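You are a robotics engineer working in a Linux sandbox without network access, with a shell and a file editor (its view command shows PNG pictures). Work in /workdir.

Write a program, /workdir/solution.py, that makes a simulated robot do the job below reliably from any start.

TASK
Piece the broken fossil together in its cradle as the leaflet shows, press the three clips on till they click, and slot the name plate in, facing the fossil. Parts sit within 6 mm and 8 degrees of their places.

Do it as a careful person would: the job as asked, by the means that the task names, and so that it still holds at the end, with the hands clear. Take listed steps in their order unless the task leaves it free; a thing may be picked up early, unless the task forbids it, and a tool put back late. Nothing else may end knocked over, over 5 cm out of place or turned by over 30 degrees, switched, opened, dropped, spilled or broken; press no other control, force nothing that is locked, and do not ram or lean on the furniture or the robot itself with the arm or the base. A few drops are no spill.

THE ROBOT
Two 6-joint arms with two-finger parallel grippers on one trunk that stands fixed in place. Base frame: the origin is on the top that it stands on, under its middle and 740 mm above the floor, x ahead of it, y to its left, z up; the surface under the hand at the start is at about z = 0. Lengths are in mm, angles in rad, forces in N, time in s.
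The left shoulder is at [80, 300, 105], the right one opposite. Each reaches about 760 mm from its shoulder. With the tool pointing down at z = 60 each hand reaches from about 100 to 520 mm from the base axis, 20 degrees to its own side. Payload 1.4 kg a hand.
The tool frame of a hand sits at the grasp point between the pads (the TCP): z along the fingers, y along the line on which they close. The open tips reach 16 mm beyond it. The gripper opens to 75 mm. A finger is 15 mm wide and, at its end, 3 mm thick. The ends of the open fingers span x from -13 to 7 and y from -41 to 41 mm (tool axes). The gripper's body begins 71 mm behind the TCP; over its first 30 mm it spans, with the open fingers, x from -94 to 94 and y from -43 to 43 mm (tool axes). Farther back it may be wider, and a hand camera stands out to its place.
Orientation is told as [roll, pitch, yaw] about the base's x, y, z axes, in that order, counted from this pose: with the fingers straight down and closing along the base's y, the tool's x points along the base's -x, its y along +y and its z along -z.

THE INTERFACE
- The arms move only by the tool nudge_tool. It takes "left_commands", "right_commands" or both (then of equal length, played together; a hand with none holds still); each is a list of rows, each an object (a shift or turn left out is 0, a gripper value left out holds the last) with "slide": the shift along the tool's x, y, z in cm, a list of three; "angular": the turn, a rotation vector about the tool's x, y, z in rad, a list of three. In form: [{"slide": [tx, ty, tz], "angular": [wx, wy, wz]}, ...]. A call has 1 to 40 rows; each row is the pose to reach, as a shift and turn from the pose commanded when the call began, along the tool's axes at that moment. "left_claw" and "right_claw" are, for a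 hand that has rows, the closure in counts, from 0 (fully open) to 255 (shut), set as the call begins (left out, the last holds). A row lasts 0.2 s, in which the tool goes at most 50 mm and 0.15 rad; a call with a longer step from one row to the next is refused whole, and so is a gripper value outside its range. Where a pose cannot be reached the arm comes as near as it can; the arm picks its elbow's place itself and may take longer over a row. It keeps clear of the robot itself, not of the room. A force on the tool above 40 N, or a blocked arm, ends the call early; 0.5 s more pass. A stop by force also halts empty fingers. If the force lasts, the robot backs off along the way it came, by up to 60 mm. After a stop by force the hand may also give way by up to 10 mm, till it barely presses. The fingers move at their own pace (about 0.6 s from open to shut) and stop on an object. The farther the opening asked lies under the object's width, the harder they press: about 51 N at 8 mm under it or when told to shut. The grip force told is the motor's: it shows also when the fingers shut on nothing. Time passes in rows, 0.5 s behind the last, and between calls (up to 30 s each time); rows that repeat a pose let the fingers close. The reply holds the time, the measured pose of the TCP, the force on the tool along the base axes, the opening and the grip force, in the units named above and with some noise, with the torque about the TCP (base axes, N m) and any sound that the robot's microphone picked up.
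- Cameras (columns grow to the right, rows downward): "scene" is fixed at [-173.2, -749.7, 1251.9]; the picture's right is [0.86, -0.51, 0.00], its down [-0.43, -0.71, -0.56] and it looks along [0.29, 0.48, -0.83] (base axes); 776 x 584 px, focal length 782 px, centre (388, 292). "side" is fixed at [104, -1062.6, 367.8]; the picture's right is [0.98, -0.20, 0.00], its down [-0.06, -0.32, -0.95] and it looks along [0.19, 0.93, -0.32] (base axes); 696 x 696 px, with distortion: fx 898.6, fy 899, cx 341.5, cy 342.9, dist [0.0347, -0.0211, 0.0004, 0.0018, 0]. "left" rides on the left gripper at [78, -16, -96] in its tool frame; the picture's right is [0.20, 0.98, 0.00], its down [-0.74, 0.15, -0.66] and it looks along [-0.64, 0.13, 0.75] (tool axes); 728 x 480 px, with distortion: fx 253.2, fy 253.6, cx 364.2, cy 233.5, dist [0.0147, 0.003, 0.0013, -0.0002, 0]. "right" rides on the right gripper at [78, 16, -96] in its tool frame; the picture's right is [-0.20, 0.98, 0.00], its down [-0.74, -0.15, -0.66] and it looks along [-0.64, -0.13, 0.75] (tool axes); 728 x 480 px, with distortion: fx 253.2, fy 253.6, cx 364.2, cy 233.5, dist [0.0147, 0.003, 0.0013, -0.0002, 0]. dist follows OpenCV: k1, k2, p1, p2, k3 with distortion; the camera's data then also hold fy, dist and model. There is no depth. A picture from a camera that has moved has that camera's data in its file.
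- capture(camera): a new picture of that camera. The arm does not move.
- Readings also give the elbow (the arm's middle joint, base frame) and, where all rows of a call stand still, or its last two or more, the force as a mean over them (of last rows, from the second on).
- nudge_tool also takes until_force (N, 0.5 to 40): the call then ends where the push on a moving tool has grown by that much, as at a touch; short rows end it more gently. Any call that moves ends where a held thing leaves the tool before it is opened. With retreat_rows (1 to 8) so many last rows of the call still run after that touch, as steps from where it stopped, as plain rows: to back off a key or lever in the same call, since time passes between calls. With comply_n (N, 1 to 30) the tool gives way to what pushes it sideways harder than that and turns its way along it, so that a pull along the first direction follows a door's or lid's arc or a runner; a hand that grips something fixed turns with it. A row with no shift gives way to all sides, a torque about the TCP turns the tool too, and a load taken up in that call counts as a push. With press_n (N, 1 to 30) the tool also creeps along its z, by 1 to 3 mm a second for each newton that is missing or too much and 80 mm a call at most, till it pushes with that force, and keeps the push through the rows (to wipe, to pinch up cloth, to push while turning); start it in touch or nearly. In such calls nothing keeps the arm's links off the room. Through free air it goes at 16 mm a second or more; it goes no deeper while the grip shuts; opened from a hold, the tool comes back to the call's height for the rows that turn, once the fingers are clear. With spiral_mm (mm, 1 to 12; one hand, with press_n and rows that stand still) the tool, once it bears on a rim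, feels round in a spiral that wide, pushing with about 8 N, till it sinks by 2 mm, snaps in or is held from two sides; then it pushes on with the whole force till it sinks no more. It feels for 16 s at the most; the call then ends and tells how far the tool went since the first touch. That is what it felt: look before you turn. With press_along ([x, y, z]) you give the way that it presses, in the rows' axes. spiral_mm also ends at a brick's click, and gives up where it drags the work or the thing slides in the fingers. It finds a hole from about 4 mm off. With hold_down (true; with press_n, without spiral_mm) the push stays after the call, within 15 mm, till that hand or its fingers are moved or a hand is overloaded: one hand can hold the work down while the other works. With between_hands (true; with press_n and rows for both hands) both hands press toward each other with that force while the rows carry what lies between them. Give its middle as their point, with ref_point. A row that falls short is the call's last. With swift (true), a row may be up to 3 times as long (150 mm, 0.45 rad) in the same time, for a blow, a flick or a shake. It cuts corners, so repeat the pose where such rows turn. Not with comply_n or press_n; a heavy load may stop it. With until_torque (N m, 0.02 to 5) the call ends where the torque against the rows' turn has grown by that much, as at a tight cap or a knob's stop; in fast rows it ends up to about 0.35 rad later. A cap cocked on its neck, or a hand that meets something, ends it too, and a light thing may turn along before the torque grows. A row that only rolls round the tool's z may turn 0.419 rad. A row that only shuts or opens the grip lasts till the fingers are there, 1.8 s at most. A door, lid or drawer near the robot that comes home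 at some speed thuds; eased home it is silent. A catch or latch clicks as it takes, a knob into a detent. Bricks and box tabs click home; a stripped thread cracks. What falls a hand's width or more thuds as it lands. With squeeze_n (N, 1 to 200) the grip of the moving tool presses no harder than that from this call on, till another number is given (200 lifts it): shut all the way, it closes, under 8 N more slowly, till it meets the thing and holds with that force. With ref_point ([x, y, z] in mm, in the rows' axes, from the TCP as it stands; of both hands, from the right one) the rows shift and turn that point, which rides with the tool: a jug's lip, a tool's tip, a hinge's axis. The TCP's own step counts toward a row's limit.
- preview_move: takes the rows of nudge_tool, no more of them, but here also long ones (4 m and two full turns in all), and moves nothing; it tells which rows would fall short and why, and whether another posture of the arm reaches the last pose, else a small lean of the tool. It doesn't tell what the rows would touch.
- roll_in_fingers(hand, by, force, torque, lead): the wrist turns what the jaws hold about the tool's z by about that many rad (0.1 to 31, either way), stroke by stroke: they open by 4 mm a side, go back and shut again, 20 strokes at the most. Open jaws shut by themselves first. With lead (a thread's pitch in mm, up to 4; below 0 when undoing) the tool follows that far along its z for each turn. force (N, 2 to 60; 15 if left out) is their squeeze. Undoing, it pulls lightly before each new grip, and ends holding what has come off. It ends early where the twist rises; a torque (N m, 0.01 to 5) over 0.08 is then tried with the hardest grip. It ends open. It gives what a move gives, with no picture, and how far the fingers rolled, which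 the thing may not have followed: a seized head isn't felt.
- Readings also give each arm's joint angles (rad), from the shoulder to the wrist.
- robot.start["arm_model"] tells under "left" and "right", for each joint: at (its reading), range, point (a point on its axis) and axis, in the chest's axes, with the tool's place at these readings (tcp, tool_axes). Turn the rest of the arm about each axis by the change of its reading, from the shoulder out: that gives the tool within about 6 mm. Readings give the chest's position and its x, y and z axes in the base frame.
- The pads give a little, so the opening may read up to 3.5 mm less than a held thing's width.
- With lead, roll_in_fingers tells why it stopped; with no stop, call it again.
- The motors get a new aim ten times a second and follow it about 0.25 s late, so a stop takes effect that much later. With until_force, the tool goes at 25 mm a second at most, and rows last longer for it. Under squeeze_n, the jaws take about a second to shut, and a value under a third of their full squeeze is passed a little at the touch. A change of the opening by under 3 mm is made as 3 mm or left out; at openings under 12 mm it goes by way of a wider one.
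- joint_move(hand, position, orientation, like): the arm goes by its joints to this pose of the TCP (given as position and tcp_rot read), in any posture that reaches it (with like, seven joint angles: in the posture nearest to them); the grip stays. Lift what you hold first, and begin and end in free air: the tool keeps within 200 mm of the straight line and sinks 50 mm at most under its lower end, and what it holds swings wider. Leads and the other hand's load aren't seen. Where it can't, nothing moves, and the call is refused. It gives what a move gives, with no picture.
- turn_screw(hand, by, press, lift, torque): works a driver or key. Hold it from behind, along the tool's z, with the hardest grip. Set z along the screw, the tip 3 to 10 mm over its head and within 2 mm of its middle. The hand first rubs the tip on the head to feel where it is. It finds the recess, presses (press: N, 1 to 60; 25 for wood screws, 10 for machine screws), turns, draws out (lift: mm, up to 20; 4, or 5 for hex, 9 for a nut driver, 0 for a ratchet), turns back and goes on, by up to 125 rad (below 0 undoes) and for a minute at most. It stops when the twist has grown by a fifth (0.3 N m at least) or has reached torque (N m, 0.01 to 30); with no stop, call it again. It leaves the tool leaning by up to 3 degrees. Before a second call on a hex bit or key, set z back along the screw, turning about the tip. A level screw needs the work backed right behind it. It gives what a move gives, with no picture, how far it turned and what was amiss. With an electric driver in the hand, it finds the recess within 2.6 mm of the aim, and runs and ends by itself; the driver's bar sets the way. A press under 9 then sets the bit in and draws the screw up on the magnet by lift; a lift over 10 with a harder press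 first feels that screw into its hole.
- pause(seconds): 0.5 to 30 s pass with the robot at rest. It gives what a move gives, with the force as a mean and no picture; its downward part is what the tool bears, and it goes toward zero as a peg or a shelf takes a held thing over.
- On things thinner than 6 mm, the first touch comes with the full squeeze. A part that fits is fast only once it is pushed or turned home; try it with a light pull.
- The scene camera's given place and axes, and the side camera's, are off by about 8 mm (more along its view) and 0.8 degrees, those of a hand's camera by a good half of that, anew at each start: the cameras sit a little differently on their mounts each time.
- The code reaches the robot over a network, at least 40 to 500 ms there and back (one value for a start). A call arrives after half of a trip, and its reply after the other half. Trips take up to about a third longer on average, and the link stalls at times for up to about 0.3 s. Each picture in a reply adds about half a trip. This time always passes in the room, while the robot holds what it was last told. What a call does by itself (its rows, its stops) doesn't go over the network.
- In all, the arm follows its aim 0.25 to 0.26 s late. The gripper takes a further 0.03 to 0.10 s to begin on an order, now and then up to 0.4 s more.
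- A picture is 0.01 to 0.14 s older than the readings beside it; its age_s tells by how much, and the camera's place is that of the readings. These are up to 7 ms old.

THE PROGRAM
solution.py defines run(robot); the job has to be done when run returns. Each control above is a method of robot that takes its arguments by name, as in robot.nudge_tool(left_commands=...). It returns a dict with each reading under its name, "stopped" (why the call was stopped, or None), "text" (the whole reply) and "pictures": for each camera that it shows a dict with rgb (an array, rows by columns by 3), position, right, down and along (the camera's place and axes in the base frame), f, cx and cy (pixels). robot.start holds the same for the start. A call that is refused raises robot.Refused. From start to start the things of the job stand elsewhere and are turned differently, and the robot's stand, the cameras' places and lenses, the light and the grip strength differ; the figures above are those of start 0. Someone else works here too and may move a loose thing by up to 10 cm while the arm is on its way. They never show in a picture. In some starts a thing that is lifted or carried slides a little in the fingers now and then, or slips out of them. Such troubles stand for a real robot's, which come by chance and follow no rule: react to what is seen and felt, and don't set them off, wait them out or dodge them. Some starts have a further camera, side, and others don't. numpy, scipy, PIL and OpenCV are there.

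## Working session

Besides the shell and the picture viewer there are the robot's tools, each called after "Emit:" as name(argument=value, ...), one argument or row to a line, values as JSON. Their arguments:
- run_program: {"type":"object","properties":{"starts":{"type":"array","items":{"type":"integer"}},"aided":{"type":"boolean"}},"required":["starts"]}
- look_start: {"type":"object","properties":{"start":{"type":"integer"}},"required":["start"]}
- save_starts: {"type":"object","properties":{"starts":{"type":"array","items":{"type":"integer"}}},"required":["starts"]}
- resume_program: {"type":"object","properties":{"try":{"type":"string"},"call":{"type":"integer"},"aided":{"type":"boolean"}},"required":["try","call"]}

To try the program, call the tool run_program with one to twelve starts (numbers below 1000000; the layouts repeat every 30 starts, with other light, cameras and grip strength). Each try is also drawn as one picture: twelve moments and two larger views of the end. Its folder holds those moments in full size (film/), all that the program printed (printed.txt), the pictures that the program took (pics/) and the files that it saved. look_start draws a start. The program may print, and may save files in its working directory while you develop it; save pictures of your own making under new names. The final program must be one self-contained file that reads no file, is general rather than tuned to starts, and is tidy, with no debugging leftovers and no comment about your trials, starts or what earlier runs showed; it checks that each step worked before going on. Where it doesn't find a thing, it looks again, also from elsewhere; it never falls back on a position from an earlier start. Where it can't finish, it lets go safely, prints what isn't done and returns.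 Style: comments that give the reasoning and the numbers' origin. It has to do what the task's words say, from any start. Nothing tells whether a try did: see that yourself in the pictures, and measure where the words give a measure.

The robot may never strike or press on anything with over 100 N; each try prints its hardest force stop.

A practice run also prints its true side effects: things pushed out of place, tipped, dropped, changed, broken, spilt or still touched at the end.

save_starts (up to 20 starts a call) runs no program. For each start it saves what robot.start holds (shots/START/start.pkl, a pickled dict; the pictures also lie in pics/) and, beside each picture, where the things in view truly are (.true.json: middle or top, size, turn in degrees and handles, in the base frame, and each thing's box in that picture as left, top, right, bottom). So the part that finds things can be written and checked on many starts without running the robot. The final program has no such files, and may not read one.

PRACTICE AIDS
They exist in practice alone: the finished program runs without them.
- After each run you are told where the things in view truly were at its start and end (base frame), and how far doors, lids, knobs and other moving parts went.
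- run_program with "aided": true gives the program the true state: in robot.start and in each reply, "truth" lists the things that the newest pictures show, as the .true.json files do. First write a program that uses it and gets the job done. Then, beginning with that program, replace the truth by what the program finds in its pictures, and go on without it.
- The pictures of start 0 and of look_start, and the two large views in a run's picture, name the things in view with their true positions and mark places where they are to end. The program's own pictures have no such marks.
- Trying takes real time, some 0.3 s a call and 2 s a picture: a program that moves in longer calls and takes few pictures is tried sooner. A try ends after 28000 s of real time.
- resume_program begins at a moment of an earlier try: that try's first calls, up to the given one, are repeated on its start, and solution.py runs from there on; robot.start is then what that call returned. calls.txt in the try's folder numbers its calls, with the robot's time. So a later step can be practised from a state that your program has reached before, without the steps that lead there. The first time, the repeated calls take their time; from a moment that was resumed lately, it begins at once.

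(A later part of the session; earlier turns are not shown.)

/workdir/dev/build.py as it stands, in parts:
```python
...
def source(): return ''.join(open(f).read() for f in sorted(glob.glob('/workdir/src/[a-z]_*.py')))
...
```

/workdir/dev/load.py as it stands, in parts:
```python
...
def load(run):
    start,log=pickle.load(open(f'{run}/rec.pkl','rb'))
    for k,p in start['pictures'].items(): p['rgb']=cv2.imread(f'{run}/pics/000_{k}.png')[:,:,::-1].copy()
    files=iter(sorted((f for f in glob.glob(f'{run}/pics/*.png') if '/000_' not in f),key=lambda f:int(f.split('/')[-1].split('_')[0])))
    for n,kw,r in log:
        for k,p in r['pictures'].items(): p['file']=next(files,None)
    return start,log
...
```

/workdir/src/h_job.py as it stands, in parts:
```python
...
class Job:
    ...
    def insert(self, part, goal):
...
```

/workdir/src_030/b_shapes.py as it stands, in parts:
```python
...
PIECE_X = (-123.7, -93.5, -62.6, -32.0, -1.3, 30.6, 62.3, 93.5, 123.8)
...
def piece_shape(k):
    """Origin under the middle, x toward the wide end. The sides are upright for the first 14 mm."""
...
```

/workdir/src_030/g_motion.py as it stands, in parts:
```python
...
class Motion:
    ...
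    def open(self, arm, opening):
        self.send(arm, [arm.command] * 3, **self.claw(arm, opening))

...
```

Emit:
run_program(
  starts=[114,115,116,117,118,119,120,121,122,123,124,125],
)

```text
start 114: the program ran to its end; ended at 949 s after 475 calls; force stops 0; side effects: none; picture: runs/031_start114/film.png
truly, at the start (base frame, mm): fossil cradle middle [305.0, -125.0, 18.0], turned -53.0 degrees; fossil piece middle [325.0, 109.0, 20.0], turned -9.0 degrees; fossil piece middle [482.0, -560.0, 11.0], turned 147.0 degrees; fossil piece middle [358.0, 266.0, 20.0], turned -179.0 degrees; fossil piece middle [217.0, 143.0, 20.0], turned 83.0 degrees; fossil piece middle [411.0, -378.0, 20.0], turned -72.0 degrees; fossil piece middle [401.0, 193.0, 20.0], turned 64.0 degrees; fossil piece middle [397.0, 109.0, 20.0], turned 140.0 degrees; fossil piece middle [288.0, -423.0, 20.0], turned -169.0 degrees; fossil piece middle [319.0, 168.0, 20.0], turned -75.0 degrees; name plate middle [425.0, -485.0, 32.0], turned -90.0 degrees; bridge clip middle [345.0, -587.0, 6.0], turned -68.0 degrees; bridge clip middle [228.0, -349.0, 21.0], turned 107.0 degrees; bridge clip middle [343.0, -416.0, 15.0], turned 2.0 degrees; clip board middle [330.0, -435.0, 9.0], turned -90.0 degrees; shard board middle [321.0, 177.0, 6.0], turned -85.0 degrees
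truly, at the end (base frame, mm): fossil cradle middle [305.0, -125.0, 18.0], turned -53.0 degrees; fossil piece middle [226.0, -34.0, 37.0], turned -53.0 degrees; fossil piece middle [243.0, -57.0, 37.0], turned -53.0 degrees; fossil piece middle [262.0, -81.0, 37.0], turned -52.0 degrees; fossil piece middle [283.0, -108.0, 37.0], turned -52.0 degrees; fossil piece middle [298.0, -129.0, 37.0], turned -53.0 degrees; fossil piece middle [319.0, -156.0, 37.0], turned -53.0 degrees; fossil piece middle [338.0, -183.0, 37.0], turned -53.0 degrees; fossil piece middle [356.0, -204.0, 37.0], turned -53.0 degrees; fossil piece middle [374.0, -229.0, 37.0], turned -53.0 degrees; name plate middle [349.0, -92.0, 49.0], turned -53.0 degrees; bridge clip middle [355.0, -204.0, 42.0], turned 127.0 degrees; bridge clip middle [299.0, -130.0, 42.0], turned 128.0 degrees; bridge clip middle [243.0, -56.0, 42.0], turned 127.0 degrees; clip board middle [330.0, -435.0, 9.0], turned -90.0 degrees; shard board middle [321.0, 177.0, 6.0], turned -85.0 degrees
The fossil is mounted.

start 115: the program ran to its end; ended at 812 s after 413 calls; force stops 0; side effects: none; picture: runs/031_start115/film.png
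truly, at the start (base frame, mm): fossil cradle middle [314.0, -63.0, 18.0], turned -173.0 degrees; fossil piece middle [323.0, 114.0, 20.0], turned -72.0 degrees; fossil piece middle [233.0, -410.0, 20.0], turned 175.0 degrees; fossil piece middle [392.0, 226.0, 20.0], turned -49.0 degrees; fossil piece middle [215.0, 138.0, 20.0], turned 99.0 degrees; fossil piece middle [419.0, -398.0, 20.0], turned -73.0 degrees; fossil piece middle [230.0, 207.0, 20.0], turned -122.0 degrees; fossil piece middle [417.0, 139.0, 20.0], turned 128.0 degrees; fossil piece middle [305.0, -466.0, 20.0], turned 93.0 degrees; fossil piece middle [324.0, 229.0, 20.0], turned 163.0 degrees; name plate middle [430.0, -505.0, 32.0], turned -91.0 degrees; bridge clip middle [202.0, -458.0, 21.0], turned -84.0 degrees; bridge clip middle [306.0, -534.0, 15.0], turned 90.0 degrees; bridge clip middle [313.0, -341.0, 21.0], turned 2.0 degrees; clip board middle [336.0, -453.0, 9.0], turned -91.0 degrees; shard board middle [317.0, 167.0, 6.0], turned -84.0 degrees
truly, at the end (base frame, mm): fossil cradle middle [314.0, -63.0, 18.0], turned -173.0 degrees; fossil piece middle [431.0, -41.0, 37.0], turned -172.0 degrees; fossil piece middle [404.0, -43.0, 37.0], turned -173.0 degrees; fossil piece middle [373.0, -48.0, 37.0], turned -173.0 degrees; fossil piece middle [339.0, -52.0, 37.0], turned -173.0 degrees; fossil piece middle [313.0, -55.0, 37.0], turned -173.0 degrees; fossil piece middle [279.0, -60.0, 37.0], turned -173.0 degrees; fossil piece middle [248.0, -62.0, 37.0], turned -173.0 degrees; fossil piece middle [221.0, -66.0, 37.0], turned -173.0 degrees; fossil piece middle [190.0, -70.0, 37.0], turned -173.0 degrees; name plate middle [321.0, -117.0, 49.0], turned -173.0 degrees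; bridge clip middle [313.0, -55.0, 42.0], turned 7.0 degrees; bridge clip middle [221.0, -66.0, 42.0], turned 7.0 degrees; bridge clip middle [405.0, -44.0, 42.0], turned 7.0 degrees; clip board middle [336.0, -453.0, 9.0], turned -91.0 degrees; shard board middle [317.0, 167.0, 6.0], turned -84.0 degrees
The fossil is mounted.

start 116: the program ran to its end; ended at 733 s after 393 calls; force stops 0; side effects: none; picture: runs/031_start116/film.png
truly, at the start (base frame, mm): fossil cradle middle [287.0, -22.0, 18.0], turned 91.0 degrees; fossil piece middle [317.0, 183.0, 20.0], turned -139.0 degrees; fossil piece middle [257.0, -251.0, 20.0], turned 125.0 degrees; fossil piece middle [407.0, 289.0, 20.0], turned -136.0 degrees; fossil piece middle [256.0, 198.0, 20.0], turned 124.0 degrees; fossil piece middle [412.0, -274.0, 20.0], turned -74.0 degrees; fossil piece middle [248.0, 314.0, 20.0], turned -128.0 degrees; fossil piece middle [403.0, 199.0, 20.0], turned 151.0 degrees; fossil piece middle [330.0, -271.0, 20.0], turned -68.0 degrees; fossil piece middle [320.0, 332.0, 20.0], turned -5.0 degrees; name plate middle [423.0, -381.0, 32.0], turned -92.0 degrees; bridge clip middle [232.0, -417.0, 21.0], turned 10.0 degrees; bridge clip middle [291.0, -373.0, 25.0], turned 178.0 degrees; bridge clip middle [348.0, -409.0, 15.0], turned -86.0 degrees; shard board middle [330.0, 265.0, 6.0], turned -90.0 degrees; clip board middle [329.0, -328.0, 9.0], turned -92.0 degrees
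truly, at the end (base frame, mm): fossil cradle middle [287.0, -22.0, 18.0], turned 91.0 degrees; fossil piece middle [297.0, -142.0, 37.0], turned 91.0 degrees; fossil piece middle [297.0, -113.0, 37.0], turned 91.0 degrees; fossil piece middle [296.0, -83.0, 37.0], turned 92.0 degrees; fossil piece middle [295.0, -49.0, 37.0], turned 92.0 degrees; fossil piece middle [295.0, -22.0, 37.0], turned 91.0 degrees; fossil piece middle [294.0, 12.0, 37.0], turned 91.0 degrees; fossil piece middle [294.0, 43.0, 37.0], turned 91.0 degrees; fossil piece middle [293.0, 71.0, 37.0], turned 91.0 degrees; fossil piece middle [292.0, 102.0, 37.0], turned 91.0 degrees; name plate middle [232.0, -24.0, 49.0], turned 92.0 degrees; bridge clip middle [293.0, 71.0, 42.0], turned 91.0 degrees; bridge clip middle [295.0, -22.0, 42.0], turned -89.0 degrees; bridge clip middle [297.0, -115.0, 42.0], turned -88.0 degrees; clip board middle [329.0, -328.0, 9.0], turned -92.0 degrees; shard board middle [330.0, 265.0, 6.0], turned -90.0 degrees
Trying again: the piece 5 from the wide end is not where it was.
The fossil is mounted.

start 117: the program ran to its end; ended at 944 s after 455 calls; force stops 0; side effects: none; picture: runs/031_start117/film.png
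truly, at the start (base frame, mm): fossil cradle middle [338.0, -185.0, 18.0], turned -90.0 degrees; fossil piece middle [330.0, 29.0, 20.0], turned -5.0 degrees; fossil piece middle [393.0, -543.0, 20.0], turned 78.0 degrees; fossil piece middle [472.0, 246.0, 11.0], turned 70.0 degrees; fossil piece middle [248.0, 62.0, 20.0], turned -98.0 degrees; fossil piece middle [246.0, -453.0, 20.0], turned 5.0 degrees; fossil piece middle [281.0, 195.0, 20.0], turned -137.0 degrees; fossil piece middle [420.0, 50.0, 20.0], turned 76.0 degrees; fossil piece middle [318.0, -566.0, 20.0], turned -105.0 degrees; fossil piece middle [433.0, 163.0, 21.0], turned -151.0 degrees; name plate middle [425.0, -535.0, 32.0], turned -90.0 degrees; bridge clip middle [453.0, -365.0, 16.0], turned -91.0 degrees; bridge clip middle [360.0, -490.0, 15.0], turned 101.0 degrees; bridge clip middle [195.0, -591.0, 6.0], turned -149.0 degrees; clip board middle [330.0, -485.0, 9.0], turned -90.0 degrees; shard board middle [330.0, 115.0, 6.0], turned -90.0 degrees
truly, at the end (base frame, mm): fossil cradle middle [338.0, -185.0, 18.0], turned -90.0 degrees; fossil piece middle [330.0, -64.0, 37.0], turned -91.0 degrees; fossil piece middle [329.0, -94.0, 37.0], turned -90.0 degrees; fossil piece middle [331.0, -123.0, 37.0], turned -90.0 degrees; fossil piece middle [331.0, -159.0, 37.0], turned -90.0 degrees; fossil piece middle [329.0, -185.0, 37.0], turned -90.0 degrees; fossil piece middle [330.0, -219.0, 37.0], turned -89.0 degrees; fossil piece middle [329.0, -251.0, 37.0], turned -90.0 degrees; fossil piece middle [330.0, -278.0, 37.0], turned -90.0 degrees; fossil piece middle [330.0, -309.0, 37.0], turned -90.0 degrees; name plate middle [393.0, -185.0, 49.0], turned -90.0 degrees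; bridge clip middle [330.0, -92.0, 42.0], turned -90.0 degrees; bridge clip middle [330.0, -185.0, 42.0], turned 90.0 degrees; bridge clip middle [330.0, -278.0, 42.0], turned 90.0 degrees; clip board middle [330.0, -485.0, 9.0], turned -90.0 degrees; shard board middle [330.0, 115.0, 6.0], turned -90.0 degrees
Trying again: the piece 7 from the wide end slipped out.
Trying again: something is in the clip 2's way.
The fossil is mounted.

start 118: the program ran to its end; ended at 865 s after 448 calls; force stops 0; side effects: none; picture: runs/031_start118/film.png
truly, at the start (base frame, mm): fossil cradle middle [277.0, 20.0, 18.0], turned 170.0 degrees; fossil piece middle [316.0, 323.0, 20.0], turned -71.0 degrees; fossil piece middle [290.0, -268.0, 20.0], turned 21.0 degrees; fossil piece middle [384.0, 436.0, 20.0], turned -48.0 degrees; fossil piece middle [253.0, 349.0, 20.0], turned 44.0 degrees; fossil piece middle [388.0, -165.0, 20.0], turned 179.0 degrees; fossil piece middle [221.0, 415.0, 20.0], turned -121.0 degrees; fossil piece middle [403.0, 357.0, 20.0], turned 123.0 degrees; fossil piece middle [308.0, -190.0, 20.0], turned 57.0 degrees; fossil piece middle [311.0, 410.0, 20.0], turned -60.0 degrees; name plate middle [425.0, -285.0, 32.0], turned -90.0 degrees; bridge clip middle [202.0, -256.0, 21.0], turned -85.0 degrees; bridge clip middle [196.0, -146.0, 6.0], turned 156.0 degrees; bridge clip middle [373.0, -296.0, 15.0], turned -139.0 degrees; clip board middle [330.0, -235.0, 9.0], turned -90.0 degrees; shard board middle [309.0, 375.0, 6.0], turned -83.0 degrees
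truly, at the end (base frame, mm): fossil cradle middle [276.0, 20.0, 18.0], turned 170.0 degrees; fossil piece middle [395.0, 7.0, 37.0], turned 169.0 degrees; fossil piece middle [368.0, 12.0, 37.0], turned 169.0 degrees; fossil piece middle [337.0, 17.0, 37.0], turned 170.0 degrees; fossil piece middle [304.0, 22.0, 37.0], turned 170.0 degrees; fossil piece middle [277.0, 28.0, 37.0], turned 170.0 degrees; fossil piece middle [244.0, 34.0, 37.0], turned 170.0 degrees; fossil piece middle [213.0, 41.0, 37.0], turned 170.0 degrees; fossil piece middle [186.0, 44.0, 37.0], turned 170.0 degrees; fossil piece middle [156.0, 50.0, 37.0], turned 170.0 degrees; name plate middle [267.0, -34.0, 49.0], turned 170.0 degrees; bridge clip middle [278.0, 28.0, 42.0], turned 169.0 degrees; bridge clip middle [369.0, 11.0, 42.0], turned 169.0 degrees; bridge clip middle [186.0, 45.0, 42.0], turned 170.0 degrees; shard board middle [309.0, 375.0, 6.0], turned -83.0 degrees; clip board middle [330.0, -235.0, 9.0], turned -90.0 degrees
Trying again: the clip 1 slipped out.
The fossil is mounted.

start 119: the program ran to its end; ended at 981 s after 525 calls; force stops 0; side effects: none; picture: runs/031_start119/film.png
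truly, at the start (base frame, mm): fossil cradle middle [338.0, -35.0, 18.0], turned -90.0 degrees; fossil piece middle [341.0, 177.0, 20.0], turned 77.0 degrees; fossil piece middle [236.0, -297.0, 20.0], turned 178.0 degrees; fossil piece middle [429.0, 311.0, 20.0], turned -55.0 degrees; fossil piece middle [265.0, 207.0, 20.0], turned -98.0 degrees; fossil piece middle [407.0, -275.0, 20.0], turned -73.0 degrees; fossil piece middle [251.0, 300.0, 20.0], turned -149.0 degrees; fossil piece middle [429.0, 209.0, 20.0], turned -84.0 degrees; fossil piece middle [307.0, -291.0, 20.0], turned -9.0 degrees; fossil piece middle [347.0, 311.0, 20.0], turned -104.0 degrees; name plate middle [418.0, -382.0, 32.0], turned -91.0 degrees; bridge clip middle [224.0, -252.0, 21.0], turned 82.0 degrees; bridge clip middle [356.0, -427.0, 21.0], turned -20.0 degrees; bridge clip middle [115.0, -461.0, 6.0], turned -92.0 degrees; shard board middle [347.0, 260.0, 6.0], turned -90.0 degrees; clip board middle [325.0, -330.0, 9.0], turned -91.0 degrees
truly, at the end (base frame, mm): fossil cradle middle [338.0, -35.0, 18.0], turned -90.0 degrees; fossil piece middle [330.0, 85.0, 37.0], turned -90.0 degrees; fossil piece middle [330.0, 56.0, 37.0], turned -90.0 degrees; fossil piece middle [331.0, 26.0, 37.0], turned -90.0 degrees; fossil piece middle [330.0, -8.0, 37.0], turned -90.0 degrees; fossil piece middle [330.0, -34.0, 37.0], turned -90.0 degrees; fossil piece middle [330.0, -68.0, 37.0], turned -90.0 degrees; fossil piece middle [330.0, -100.0, 37.0], turned -90.0 degrees; fossil piece middle [331.0, -128.0, 37.0], turned -90.0 degrees; fossil piece middle [330.0, -159.0, 37.0], turned -90.0 degrees; name plate middle [393.0, -34.0, 49.0], turned -90.0 degrees; bridge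 clip middle [330.0, -128.0, 42.0], turned 90.0 degrees; bridge clip middle [330.0, -35.0, 42.0], turned 90.0 degrees; bridge clip middle [330.0, 58.0, 42.0], turned 90.0 degrees; clip board middle [325.0, -330.0, 9.0], turned -91.0 degrees; shard board middle [347.0, 260.0, 6.0], turned -90.0 degrees
Trying again: the clip 2 does not go in.
The fossil is mounted.

start 120: the program ran to its end; ended at 661 s after 168 calls; force stops 0; side effects: none; picture: runs/031_start120/film.png
truly, at the start (base frame, mm): fossil cradle middle [295.0, -56.0, 18.0], turned -32.0 degrees; fossil piece middle [391.0, 243.0, 20.0], turned -50.0 degrees; fossil piece middle [255.0, -306.0, 20.0], turned -112.0 degrees; fossil piece middle [325.0, 244.0, 20.0], turned -165.0 degrees; fossil piece middle [288.0, 159.0, 20.0], turned 20.0 degrees; fossil piece middle [419.0, -310.0, 20.0], turned -74.0 degrees; fossil piece middle [230.0, 277.0, 20.0], turned -23.0 degrees; fossil piece middle [376.0, 146.0, 20.0], turned 170.0 degrees; fossil piece middle [328.0, -389.0, 20.0], turned -45.0 degrees; fossil piece middle [337.0, 303.0, 20.0], turned -88.0 degrees; name plate middle [429.0, -417.0, 32.0], turned -92.0 degrees; bridge clip middle [220.0, -426.0, 21.0], turned -96.0 degrees; bridge clip middle [403.0, -448.0, 21.0], turned 177.0 degrees; bridge clip middle [310.0, -565.0, 6.0], turned 107.0 degrees; clip board middle [336.0, -364.0, 9.0], turned -92.0 degrees; shard board middle [323.0, 214.0, 6.0], turned -89.0 degrees
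truly, at the end (base frame, mm): fossil cradle middle [295.0, -56.0, 18.0], turned -32.0 degrees; fossil piece middle [390.0, 243.0, 20.0], turned -51.0 degrees; fossil piece middle [255.0, -306.0, 20.0], turned -112.0 degrees; fossil piece middle [325.0, 244.0, 20.0], turned -165.0 degrees; fossil piece middle [288.0, 159.0, 20.0], turned 20.0 degrees; fossil piece middle [419.0, -310.0, 20.0], turned -74.0 degrees; fossil piece middle [230.0, 277.0, 20.0], turned -23.0 degrees; fossil piece middle [376.0, 146.0, 20.0], turned 170.0 degrees; fossil piece middle [328.0, -389.0, 20.0], turned -45.0 degrees; fossil piece middle [519.0, 305.0, 15.0], turned 40.0 degrees; name plate middle [429.0, -417.0, 32.0], turned -92.0 degrees; bridge clip middle [220.0, -426.0, 21.0], turned -96.0 degrees; bridge clip middle [403.0, -448.0, 21.0], turned 177.0 degrees; bridge clip middle [310.0, -565.0, 6.0], turned 107.0 degrees; clip board middle [336.0, -364.0, 9.0], turned -92.0 degrees; shard board middle [323.0, 214.0, 6.0], turned -89.0 degrees
Trying again: the piece 1 from the wide end slipped out.
Stopping: the piece 1 from the wide end is nowhere to be seen.
Not done: piece 1 from the wide end, piece 2 from the wide end, piece 3 from the wide end, piece 4 from the wide end, piece 5 from the wide end, piece 6 from the wide end, piece 7 from the wide end, piece 8 from the wide end, piece 9 from the wide end, clip 1, clip 2, clip 3, name plate

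start 121: the program ran to its end; ended at 790 s after 418 calls; force stops 0; side effects: none; picture: runs/031_start121/film.png
truly, at the start (base frame, mm): fossil cradle middle [302.0, -71.0, 18.0], turned -161.0 degrees; fossil piece middle [308.0, 198.0, 20.0], turned -18.0 degrees; fossil piece middle [234.0, -334.0, 20.0], turned -136.0 degrees; fossil piece middle [409.0, 276.0, 20.0], turned -58.0 degrees; fossil piece middle [240.0, 182.0, 20.0], turned -101.0 degrees; fossil piece middle [428.0, -297.0, 20.0], turned -100.0 degrees; fossil piece middle [223.0, 265.0, 20.0], turned 93.0 degrees; fossil piece middle [426.0, 197.0, 21.0], turned 94.0 degrees; fossil piece middle [304.0, -356.0, 20.0], turned 113.0 degrees; fossil piece middle [328.0, 281.0, 20.0], turned -107.0 degrees; name plate middle [425.0, -385.0, 32.0], turned -90.0 degrees; bridge clip middle [403.0, -206.0, 6.0], turned 88.0 degrees; bridge clip middle [310.0, -441.0, 21.0], turned 5.0 degrees; bridge clip middle [236.0, -473.0, 6.0], turned 74.0 degrees; clip board middle [330.0, -335.0, 9.0], turned -90.0 degrees; shard board middle [325.0, 230.0, 6.0], turned -93.0 degrees
truly, at the end (base frame, mm): fossil cradle middle [302.0, -70.0, 18.0], turned -161.0 degrees; fossil piece middle [412.0, -23.0, 37.0], turned -160.0 degrees; fossil piece middle [385.0, -33.0, 37.0], turned -161.0 degrees; fossil piece middle [356.0, -43.0, 37.0], turned -160.0 degrees; fossil piece middle [324.0, -54.0, 37.0], turned -160.0 degrees; fossil piece middle [299.0, -63.0, 37.0], turned -162.0 degrees; fossil piece middle [267.0, -75.0, 37.0], turned -161.0 degrees; fossil piece middle [237.0, -84.0, 37.0], turned -161.0 degrees; fossil piece middle [211.0, -94.0, 37.0], turned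 -161.0 degrees; fossil piece middle [182.0, -104.0, 37.0], turned -161.0 degrees; name plate middle [320.0, -122.0, 49.0], turned -160.0 degrees; bridge clip middle [299.0, -63.0, 42.0], turned 20.0 degrees; bridge clip middle [211.0, -94.0, 42.0], turned -160.0 degrees; bridge clip middle [387.0, -32.0, 42.0], turned 20.0 degrees; clip board middle [330.0, -335.0, 9.0], turned -90.0 degrees; shard board middle [325.0, 230.0, 6.0], turned -93.0 degrees
Trying again: the piece 1 from the wide end slipped out.
Trying again: the piece 3 from the wide end slipped out.
The fossil is mounted.

start 122: the program ran to its end; ended at 957 s after 496 calls; force stops 0; side effects: none; picture: runs/031_start122/film.png
truly, at the start (base frame, mm): fossil cradle middle [285.0, -208.0, 18.0], turned -173.0 degrees; fossil piece middle [409.0, 151.0, 20.0], turned 132.0 degrees; fossil piece middle [250.0, -350.0, 20.0], turned 2.0 degrees; fossil piece middle [389.0, 225.0, 20.0], turned 119.0 degrees; fossil piece middle [336.0, 105.0, 20.0], turned -174.0 degrees; fossil piece middle [431.0, -372.0, 20.0], turned -60.0 degrees; fossil piece middle [227.0, 150.0, 20.0], turned -59.0 degrees; fossil piece middle [417.0, 86.0, 20.0], turned 105.0 degrees; fossil piece middle [334.0, -365.0, 20.0], turned -93.0 degrees; fossil piece middle [324.0, 206.0, 20.0], turned -97.0 degrees; name plate middle [425.0, -485.0, 32.0], turned -90.0 degrees; bridge clip middle [238.0, -544.0, 21.0], turned 27.0 degrees; bridge clip middle [293.0, -481.0, 25.0], turned 180.0 degrees; bridge clip middle [207.0, -432.0, 21.0], turned 99.0 degrees; shard board middle [330.0, 155.0, 6.0], turned -83.0 degrees; clip board middle [330.0, -435.0, 9.0], turned -90.0 degrees
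truly, at the end (base frame, mm): fossil cradle middle [285.0, -208.0, 18.0], turned -173.0 degrees; fossil piece middle [399.0, -187.0, 37.0], turned -173.0 degrees; fossil piece middle [372.0, -189.0, 37.0], turned -173.0 degrees; fossil piece middle [343.0, -193.0, 37.0], turned -173.0 degrees; fossil piece middle [309.0, -197.0, 37.0], turned -173.0 degrees; fossil piece middle [283.0, -200.0, 37.0], turned -173.0 degrees; fossil piece middle [249.0, -204.0, 37.0], turned -173.0 degrees; fossil piece middle [218.0, -207.0, 37.0], turned -173.0 degrees; fossil piece middle [191.0, -212.0, 37.0], turned -173.0 degrees; fossil piece middle [161.0, -214.0, 37.0], turned -173.0 degrees; name plate middle [292.0, -262.0, 49.0], turned -173.0 degrees; bridge clip middle [191.0, -211.0, 42.0], turned 7.0 degrees; bridge clip middle [284.0, -200.0, 42.0], turned -173.0 degrees; bridge clip middle [376.0, -189.0, 42.0], turned 7.0 degrees; clip board middle [330.0, -435.0, 9.0], turned -90.0 degrees; shard board middle [330.0, 155.0, 6.0], turned -83.0 degrees
Trying again: the clip 2 slipped out.
The fossil is mounted.

start 123: the program ran to its end; ended at 1067 s after 526 calls; force stops 0; side effects: none; picture: runs/031_start123/film.png
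truly, at the start (base frame, mm): fossil cradle middle [296.0, -171.0, 18.0], turned -155.0 degrees; fossil piece middle [305.0, 93.0, 20.0], turned 175.0 degrees; fossil piece middle [242.0, -414.0, 20.0], turned -111.0 degrees; fossil piece middle [412.0, 165.0, 20.0], turned -151.0 degrees; fossil piece middle [237.0, 206.0, 20.0], turned 122.0 degrees; fossil piece middle [388.0, -389.0, 20.0], turned 177.0 degrees; fossil piece middle [229.0, 137.0, 20.0], turned 176.0 degrees; fossil piece middle [385.0, 54.0, 20.0], turned -91.0 degrees; fossil piece middle [305.0, -411.0, 20.0], turned -157.0 degrees; fossil piece middle [317.0, 165.0, 20.0], turned -111.0 degrees; name plate middle [417.0, -524.0, 32.0], turned -91.0 degrees; bridge clip middle [217.0, -526.0, 15.0], turned 8.0 degrees; bridge clip middle [227.0, -608.0, 6.0], turned -97.0 degrees; bridge clip middle [356.0, -549.0, 15.0], turned -99.0 degrees; clip board middle [323.0, -471.0, 9.0], turned -91.0 degrees; shard board middle [310.0, 115.0, 6.0], turned -97.0 degrees
truly, at the end (base frame, mm): fossil cradle middle [296.0, -171.0, 18.0], turned -155.0 degrees; fossil piece middle [401.0, -114.0, 37.0], turned -154.0 degrees; fossil piece middle [376.0, -124.0, 37.0], turned -154.0 degrees; fossil piece middle [348.0, -137.0, 37.0], turned -155.0 degrees; fossil piece middle [317.0, -153.0, 37.0], turned -155.0 degrees; fossil piece middle [293.0, -163.0, 37.0], turned -155.0 degrees; fossil piece middle [263.0, -179.0, 37.0], turned -155.0 degrees; fossil piece middle [233.0, -191.0, 37.0], turned -155.0 degrees; fossil piece middle [209.0, -205.0, 37.0], turned -155.0 degrees; fossil piece middle [181.0, -217.0, 37.0], turned -155.0 degrees; name plate middle [320.0, -221.0, 49.0], turned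 -154.0 degrees; bridge clip middle [377.0, -124.0, 42.0], turned 26.0 degrees; bridge clip middle [209.0, -204.0, 42.0], turned 26.0 degrees; bridge clip middle [293.0, -164.0, 42.0], turned -154.0 degrees; clip board middle [323.0, -471.0, 9.0], turned -91.0 degrees; shard board middle [310.0, 115.0, 6.0], turned -97.0 degrees
Trying again: the piece 2 from the wide end slipped out.
The fossil is mounted.

start 124: the program ran to its end; ended at 813 s after 437 calls; force stops 0; side effects: none; picture: runs/031_start124/film.png
truly, at the start (base frame, mm): fossil cradle middle [278.0, 103.0, 18.0], turned -154.0 degrees; fossil piece middle [308.0, 315.0, 20.0], turned 63.0 degrees; fossil piece middle [332.0, -264.0, 20.0], turned 58.0 degrees; fossil piece middle [380.0, 442.0, 20.0], turned 138.0 degrees; fossil piece middle [235.0, 330.0, 20.0], turned -79.0 degrees; fossil piece middle [411.0, -178.0, 20.0], turned -72.0 degrees; fossil piece middle [253.0, 415.0, 20.0], turned -127.0 degrees; fossil piece middle [402.0, 330.0, 20.0], turned 133.0 degrees; fossil piece middle [331.0, -199.0, 20.0], turned -66.0 degrees; fossil piece middle [314.0, 420.0, 20.0], turned 177.0 degrees; name plate middle [425.0, -285.0, 32.0], turned -90.0 degrees; bridge clip middle [276.0, -348.0, 21.0], turned 131.0 degrees; bridge clip middle [153.0, -174.0, 6.0], turned -175.0 degrees; bridge clip middle [462.0, -265.0, 21.0], turned -162.0 degrees; clip board middle [330.0, -235.0, 9.0], turned -90.0 degrees; shard board middle [337.0, 368.0, 6.0], turned -89.0 degrees
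truly, at the end (base frame, mm): fossil cradle middle [278.0, 103.0, 18.0], turned -154.0 degrees; fossil piece middle [383.0, 162.0, 37.0], turned -154.0 degrees; fossil piece middle [357.0, 149.0, 37.0], turned -154.0 degrees; fossil piece middle [329.0, 136.0, 37.0], turned -154.0 degrees; fossil piece middle [298.0, 120.0, 37.0], turned -154.0 degrees; fossil piece middle [274.0, 109.0, 37.0], turned -155.0 degrees; fossil piece middle [244.0, 94.0, 37.0], turned -154.0 degrees; fossil piece middle [215.0, 82.0, 37.0], turned -154.0 degrees; fossil piece middle [191.0, 69.0, 37.0], turned -154.0 degrees; fossil piece middle [164.0, 56.0, 37.0], turned -154.0 degrees; name plate middle [303.0, 53.0, 49.0], turned -154.0 degrees; bridge clip middle [191.0, 70.0, 42.0], turned -154.0 degrees; bridge clip middle [359.0, 150.0, 42.0], turned -154.0 degrees; bridge clip middle [275.0, 110.0, 42.0], turned 26.0 degrees; shard board middle [337.0, 368.0, 6.0], turned -89.0 degrees; clip board middle [330.0, -235.0, 9.0], turned -90.0 degrees
Trying again: something is in the clip 2's way.
The fossil is mounted.

start 125: the program ran to its end; ended at 1017 s after 444 calls; force stops 0; side effects: none; picture: runs/031_start125/film.png
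truly, at the start (base frame, mm): fossil cradle middle [338.0, -35.0, 18.0], turned -90.0 degrees; fossil piece middle [303.0, 265.0, 20.0], turned -16.0 degrees; fossil piece middle [213.0, -315.0, 20.0], turned -27.0 degrees; fossil piece middle [398.0, 311.0, 20.0], turned 123.0 degrees; fossil piece middle [211.0, 265.0, 20.0], turned 106.0 degrees; fossil piece middle [419.0, -342.0, 20.0], turned -122.0 degrees; fossil piece middle [226.0, 349.0, 20.0], turned -87.0 degrees; fossil piece middle [373.0, 244.0, 20.0], turned -109.0 degrees; fossil piece middle [299.0, -337.0, 20.0], turned 45.0 degrees; fossil piece middle [305.0, 326.0, 20.0], turned -105.0 degrees; name plate middle [400.0, -422.0, 32.0], turned -96.0 degrees; bridge clip middle [193.0, -438.0, 21.0], turned 142.0 degrees; bridge clip middle [199.0, -217.0, 6.0], turned 133.0 degrees; bridge clip middle [337.0, -426.0, 15.0], turned 107.0 degrees; shard board middle [304.0, 274.0, 6.0], turned -91.0 degrees; clip board middle [311.0, -362.0, 9.0], turned -96.0 degrees
truly, at the end (base frame, mm): fossil cradle middle [338.0, -35.0, 18.0], turned -90.0 degrees; fossil piece middle [330.0, 84.0, 37.0], turned -90.0 degrees; fossil piece middle [329.0, 55.0, 37.0], turned -90.0 degrees; fossil piece middle [331.0, 26.0, 37.0], turned -90.0 degrees; fossil piece middle [330.0, -8.0, 37.0], turned -90.0 degrees; fossil piece middle [331.0, -35.0, 37.0], turned -90.0 degrees; fossil piece middle [331.0, -68.0, 37.0], turned -90.0 degrees; fossil piece middle [329.0, -99.0, 37.0], turned -90.0 degrees; fossil piece middle [331.0, -128.0, 37.0], turned -90.0 degrees; fossil piece middle [330.0, -159.0, 37.0], turned -90.0 degrees; name plate middle [393.0, -34.0, 49.0], turned -90.0 degrees; bridge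 clip middle [330.0, -128.0, 42.0], turned 90.0 degrees; bridge clip middle [330.0, 58.0, 42.0], turned 90.0 degrees; bridge clip middle [330.0, -35.0, 42.0], turned 90.0 degrees; clip board middle [311.0, -362.0, 9.0], turned -96.0 degrees; shard board middle [304.0, 274.0, 6.0], turned -91.0 degrees
Trying again: the clip 2 is not where it was.
The fossil is mounted.
```

```bash
cd /workdir; ls runs/031_start122 runs/031_start122/film | head -30 | tr '\n' ' '; cat > t94.py <<'E'
import sys,glob,pickle,math,numpy as np
sys.path.insert(0,'/workdir/dev'); import build
exec(build.source().split('# --------------------------------------------------------------------------------------- vision')[0].split('class View')[0])
NOM=np.array([PIECE_X[k]+(piece_shape(k).low[0]+piece_shape(k).high[0])/2 for k in range(9)])
def offs(c,yaw,P):
    P=np.array(P,float)[:,:2]-np.array(c)[:2]; a=math.radians(yaw); x=P@[math.cos(a),math.sin(a)]
    return np.sort(x)-NOM
if __name__=='__main__':
    print(NOM.round(1)); A=[]
    for run in sorted(glob.glob('runs/02[3-8]_*')+glob.glob('runs/030_*')):
        try: start,log=pickle.load(open(run+'/rec.pkl','rb'))
        except Exception as e: continue
        for n,kw,r in log[::-1]:
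            if n=='capture' and 'truth' in r:
                tr=r['truth']; tr=tr['things'] if isinstance(tr,dict) else tr
                P=[t.get('centre',t.get('top')) for t in tr if t['name']=='fossil piece']; cr=[t for t in tr if 'cradle' in t['name']]
                if len(P)==9 and cr:
                    if all(36<p[2]<41 for p in P):
                        o=offs(cr[0].get('centre',cr[0].get('top')),cr[0]['yaw'],P); A.append(o)
                        if o.max()>4: print(run[5:],o.round(1))
                    break
    A=np.array(A); print(len(A),'mean',A.mean(0).round(1),'sd',A.std(0).round(1),'max',A.max(0).round(1),'min',A.min(0).round(1),sep='\n')
E
python t94.py
```

```text
runs/031_start122: calls.txt film film.png pics printed.txt solution.py  runs/031_start122/film: 00_0s.png 01_38s.png 02_89s.png 03_132s.png 04_172s.png 05_245s.png 06_303s.png 07_418s.png 08_518s.png 09_724s.png 10_846s.png 11_957s.png [-121.   -93.9  -63.7  -29.3   -2.9   31.2   63.4   91.2  122.7]
023_start66 [1.  5.2 5.6 6.  4.7 3.8 2.5 1.5 0.8]
024_start96 [2.3 3.3 7.  5.7 4.4 4.2 3.2 2.3 1.9]
025_start66 [4.3 5.3 7.  5.7 5.4 4.2 3.2 2.3 1.9]
030_start108 [1.6 2.7 4.7 3.3 3.  2.2 2.2 2.4 1. ]
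35
mean
[1.3 2.7 2.9 2.7 2.7 2.6 2.2 1.6 1.1]
sd
[1.1 0.9 1.4 1.1 0.9 0.9 0.6 0.4 0.4]
max
[4.3 5.3 7.  6.  5.4 4.2 3.2 2.4 1.9]
min
[-0.7  1.2  1.2  0.7  1.4  1.2  1.1  0.4  0.1]
```

View /workdir/runs/031_start120/film.png

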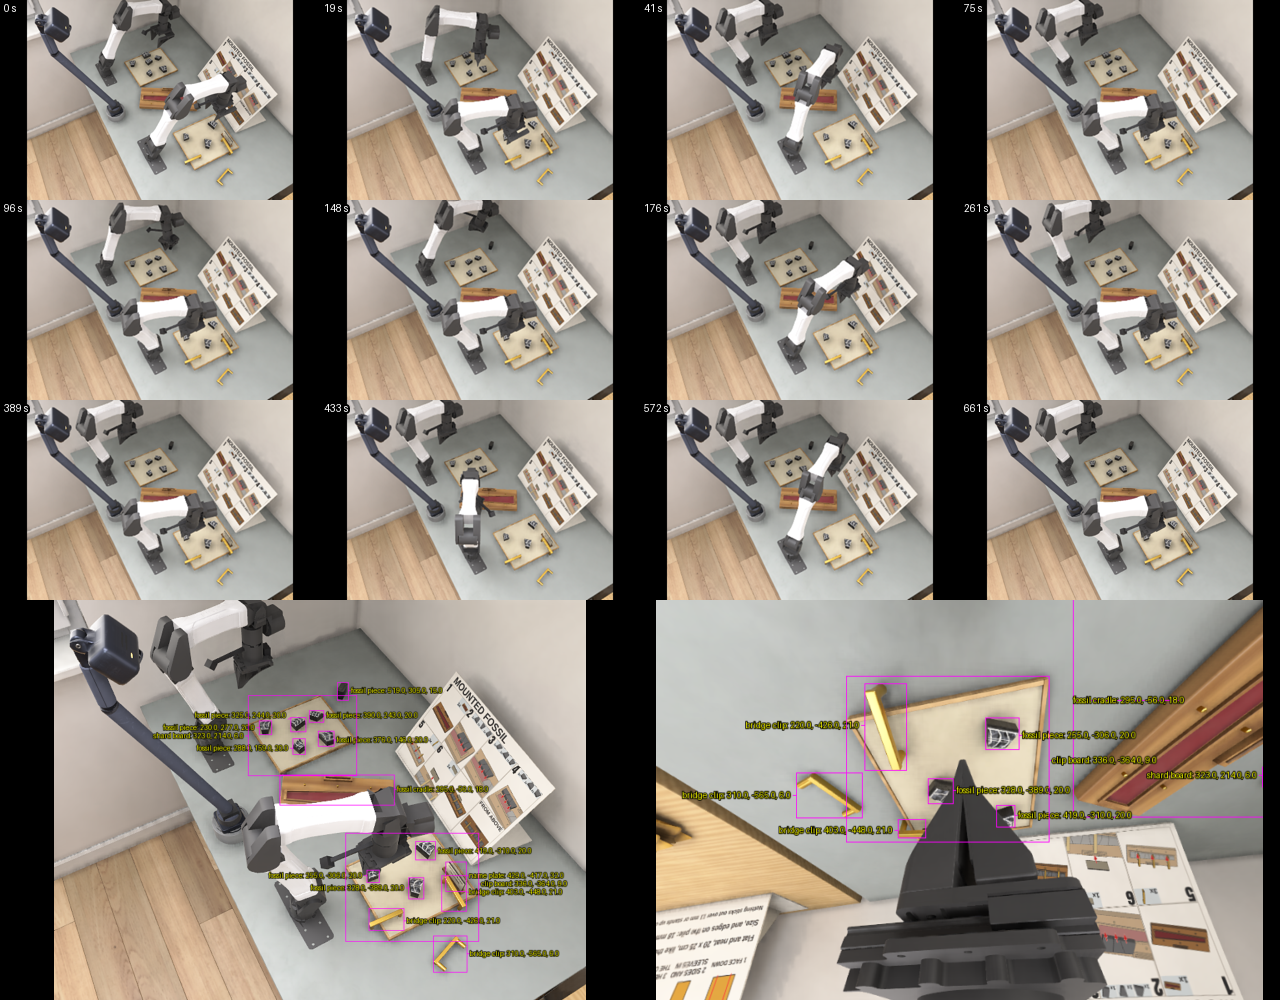

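```bash
cd /workdir; cat > t95.py <<'E'
import sys,pickle,math,numpy as np
from t94 import NOM
run='runs/'+sys.argv[1]
start,log=pickle.load(open(run+'/rec.pkl','rb')); last=None
tr_lines=[l.rstrip() for l in open(run+'/trace.txt') if any(k in l for k in sys.argv[2].split('|'))]
ev=[(int(l.split()[0]),0,' '.join(l.split()[1:])[:80]) for l in tr_lines]
for i,(n,kw,r) in enumerate(log,1):
    if n=='capture' and 'truth' in r:
        tr=r['truth']; tr=tr['things'] if isinstance(tr,dict) else tr
        cr=[t for t in tr if 'cradle' in t['name']]
        if not cr: continue
        c=np.array(cr[0].get('centre',cr[0].get('top'))); a=math.radians(cr[0]['yaw']); R=np.array([[math.cos(a),math.sin(a)],[-math.sin(a),math.cos(a)]])
        o={}
        for t in tr:
            p=np.array(t.get('centre',t.get('top')))
            if t['name']=='fossil piece' and 36<p[2]<48:
                d=R@(p-c)[:2]
                if abs(d[1]+8)<8 and abs(d[0])<140: k=np.argmin(abs(NOM-d[0])); o[9-int(k)]=round(float(d[0]-NOM[k]),1)
        ch={k:v for k,v in sorted(o.items()) if last is None or last.get(k)!=v}
        if ch: ev.append((i,1,'TRUE '+str(ch)))
        last={**(last or {}),**o}
for e in sorted(ev,key=lambda e:e[:2]): print(e[0],e[2])
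E
python t95.py 024_start96 'laid| hop |slide' | awk '$1<330' | cut -c1-90
```

```text
50 TRUE {1: -3.2}
51 hop [0.2 0.1 -0.0][0.3 0.5 0.6] F [-0.3 -0.1 -0.6]
53 slide [0.6 0.3 0.1]
54 slide [0.6 0.4 0.1]
54 laid [0.2 0.2 0.1][0.6 0.4 0.1]
58 TRUE {1: -1.1}
73 TRUE {2: -0.7}
74 hop [-0.2 0.4 -0.2][-0.5 -0.4 0.8] F [1.3 0.5 -1.2]
75 TRUE {2: -1.7}
76 slide [-0.3 -0.1 1.3]
77 slide [1.2 -0.2 0.9]
78 slide [1.9 -0.1 0.6]
79 slide [0.3 0.4 -0.2]
79 laid [0.1 0.8 0.1][0.3 0.4 -0.2]
83 TRUE {1: 1.9, 2: 1.3}
100 TRUE {3: -0.8}
101 hop [0.1 -0.1 -0.1][0.8 -0.5 0.5] F [1.1 -1.8 1.1]
103 slide [1.5 0.1 0.6]
104 slide [1.0 -0.1 0.7]
104 laid [-0.0 0.1 0.2][1.0 -0.1 0.7]
108 TRUE {2: 2.3, 3: 2.2}
122 TRUE {4: 0.2}
123 hop [-0.0 -0.1 -0.0][0.8 -0.3 0.2] F [1.3 -1.1 -0.1]
125 slide [1.5 -0.1 0.6]
126 slide [1.2 -0.1 0.5]
126 laid [0.1 0.1 0.0][1.2 -0.1 0.5]
130 TRUE {4: 2.2}
166 TRUE {5: -0.6}
167 hop [-0.3 0.3 -0.2][-0.4 -0.5 3.4] F [2.1 -0.2 1.8]
168 hop [-0.2 0.2 -0.3][0.4 0.0 1.0] F [-0.1 0.6 0.1]
169 TRUE {5: 0.3}
170 slide [2.3 -0.1 0.7]
171 slide [1.9 -0.2 0.3]
171 laid [0.2 -0.1 -0.1][1.9 -0.2 0.3]
175 TRUE {4: 3.2, 5: 3.3}
208 TRUE {6: 0.7}
209 hop [-0.1 0.1 -0.1][-0.4 0.4 0.4] F [-0.4 0.7 0.6]
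211 slide [2.1 0.4 0.9]
212 slide [1.7 0.2 0.8]
212 laid [-0.1 0.0 0.0][1.7 0.2 0.8]
216 TRUE {6: 3.7}
233 TRUE {7: -0.9}
234 hop [0.3 0.2 0.0][-0.7 0.8 4.6] F [1.0 -1.3 1.7]
235 hop [0.1 0.1 0.0][0.1 0.5 1.9] F [0.0 -1.0 -0.5]
236 TRUE {7: -1.9}
237 slide [1.8 -0.2 2.2]
238 slide [1.3 0.1 1.7]
238 laid [-0.0 0.1 -0.1][1.3 0.1 1.7]
242 TRUE {7: 2.1}
262 TRUE {3: 3.2, 4: 4.2, 5: 4.4, 6: 5.7, 7: 7.0, 8: 2.2}
263 hop [-0.1 -0.0 -0.0][1.0 0.4 1.7] F [1.6 1.6 0.0]
264 TRUE {8: 0.2}
265 slide [2.1 0.2 2.3]
266 slide [1.9 0.2 2.1]
266 laid [-0.2 -0.1 -0.2][1.9 0.2 2.1]
270 TRUE {8: 2.3}
289 TRUE {9: -0.8}
290 hop [-0.3 0.0 -0.0][-0.7 -0.2 1.3] F [1.3 0.0 0.7]
291 TRUE {9: 0.2}
292 slide [1.9 -0.2 2.4]
293 slide [1.8 -0.3 2.3]
293 laid [0.0 0.2 -0.0][1.8 -0.3 2.3]
297 TRUE {8: 3.3, 9: 2.3}
318 hop [-0.2 0.3 0.2][0.0 -0.5 0.7] F [0.2 -0.1 -0.3]
```

```bash
cd /workdir; ./tr 024_start96 252 264 | cut -c1-170; python t95.py 025_start66 'laid|settle miss|PRINT' | awk '/TRUE/{print p; print} {p=$0}' | tail -22 | cut -c1-100; echo; python t95.py 023_start66 'laid|settle miss|PRINT' | awk '/TRUE/{print p; print} {p=$0}' | tail -22 | cut -c1-100
```

```text
252     see piece 8  True 0.84 0.84 L684 [0.1 0.6 1.2][-0.6 -0.1 0.1] inhand [0.1 0.6 1.2][-0.6 -0.1 0.1]
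252 STEP ('home', 'right', '0.8', '[0.16 -0.01 -0.99]', '[-1.4 0.1 24.5]', '[398 -99 26]', 'tilt 0', 'daring', 0)
252 INSERT piece 8 from the wide end
254     see piece 8  True 0.80 0.79 L680 [0.1 0.1 0.0][-0.1 0.0 0.0] inhand [0.1 0.1 0.0][-0.1 0.0 0.0]
254     shows piece 7  True 0.82 L786 [0.3 0.2 -0.4][0.1 0.1 1.3]
254   OFFSET [-2.5 4.9 0.3][-12.6 -4.5 45.1]
257     settle miss [11.6 5.5 -1.3] [0 -1 -7 -50 -0 -0]
258     shows piece 7  True 0.72 L975 [1.0 0.5 -0.3][-0.2 0.5 1.9]
258   OFFSET [-1.6 2.8 0.0][-13.0 -6.8 25.3]
261     settle miss [-2.5 -0.5 1.2] [1 2 -4 14 1 1]
262     shows piece 7  True 0.56 L760 [-0.1 -0.0 0.1][-0.1 1.3 -0.5]
262   OFFSET [0.3 -0.6 0.2][1.8 1.5 10.2]
263     hop [-0.1 -0.0 -0.0][1.0 0.4 1.7] F [1.6 1.6 0.0]
264     shows piece 7  True 0.57 L808 [-0.2 0.1 -0.0][1.9 1.1 0.1]
264   OFFSET [-0.1 -0.1 0.0][-0.3 0.4 1.9]
264   ENTERED piece 1
225 TRUE {6: 0.6}
227 TRUE {6: 0.7}
229 laid [0.1 0.3 -0.2][1.9 -0.3 0.9]
233 TRUE {5: 4.4, 6: 4.7}
249 settle miss [0.8 -0.4 0.4] [1 2 -4 0 1 2]
250 TRUE {7: -1.9}
250 TRUE {7: -1.9}
252 TRUE {7: -0.9}
254 laid [-0.1 0.0 -0.2][1.6 -0.2 1.1]
258 TRUE {7: 4.1}
276 settle miss [-2.8 -0.9 2.1] [1 -8 7 7 1 -2]
277 TRUE {4: 4.2, 5: 5.4, 6: 5.7, 7: 7.0, 8: 3.2}
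277 TRUE {4: 4.2, 5: 5.4, 6: 5.7, 7: 7.0, 8: 3.2}
279 TRUE {8: 1.3}
281 laid [-0.2 -0.1 -0.1][3.1 -0.2 1.5]
285 TRUE {8: 3.3}
304 settle miss [-0.3 0.0 -0.4] [0 -2 4 -4 -0 -3]
305 TRUE {9: 2.3}
305 TRUE {9: 2.3}
307 TRUE {9: 3.2}
309 laid [0.2 -0.1 0.1][2.4 -0.7 1.1]
313 TRUE {8: 5.3, 9: 4.3}

287 settle miss [-0.5 -1.3 0.7] [-1 1 -5 2 -2 1]
288 TRUE {7: 0.0}
288 TRUE {7: 0.0}
290 TRUE {7: 1.0}
292 laid [0.1 0.2 -0.0][1.7 0.3 3.2]
296 TRUE {7: 2.1}
315 settle miss [-1.3 -1.5 0.4] [-2 -0 1 7 1 1]
316 TRUE {4: 4.2, 5: 5.4, 6: 6.7, 7: 7.0, 8: 2.2}
316 TRUE {4: 4.2, 5: 5.4, 6: 6.7, 7: 7.0, 8: 2.2}
318 TRUE {8: 0.2}
320 laid [0.2 -0.2 -0.0][3.9 1.4 0.5]
324 TRUE {8: 5.2}
342 settle miss [0.1 -0.5 0.7] [-3 -3 2 -1 4 3]
343 TRUE {9: 1.3}
347 laid [0.0 0.2 0.0][1.1 0.1 1.1]
351 TRUE {9: 2.3}
436 settle miss [-1.2 0.7 -0.0] [-0 -6 10 -2 -2 -3]
456 TRUE {1: 1.8}
462 PRINT Trying again: the place for setting down is not free.
462 TRUE {1: 0.8, 2: 1.5, 3: 2.5, 4: 3.0, 5: 4.6, 6: 5.8, 7: 6.0, 8: 4.8, 9: 1.3}
462 TRUE {1: 0.8, 2: 1.5, 3: 2.5, 4: 3.0, 5: 4.6, 6: 5.8, 7: 6.0, 8: 4.8, 9: 1.3}
465 TRUE {4: 3.8, 5: 4.7, 6: 6.0, 7: 5.6, 8: 5.2, 9: 1.0}
```

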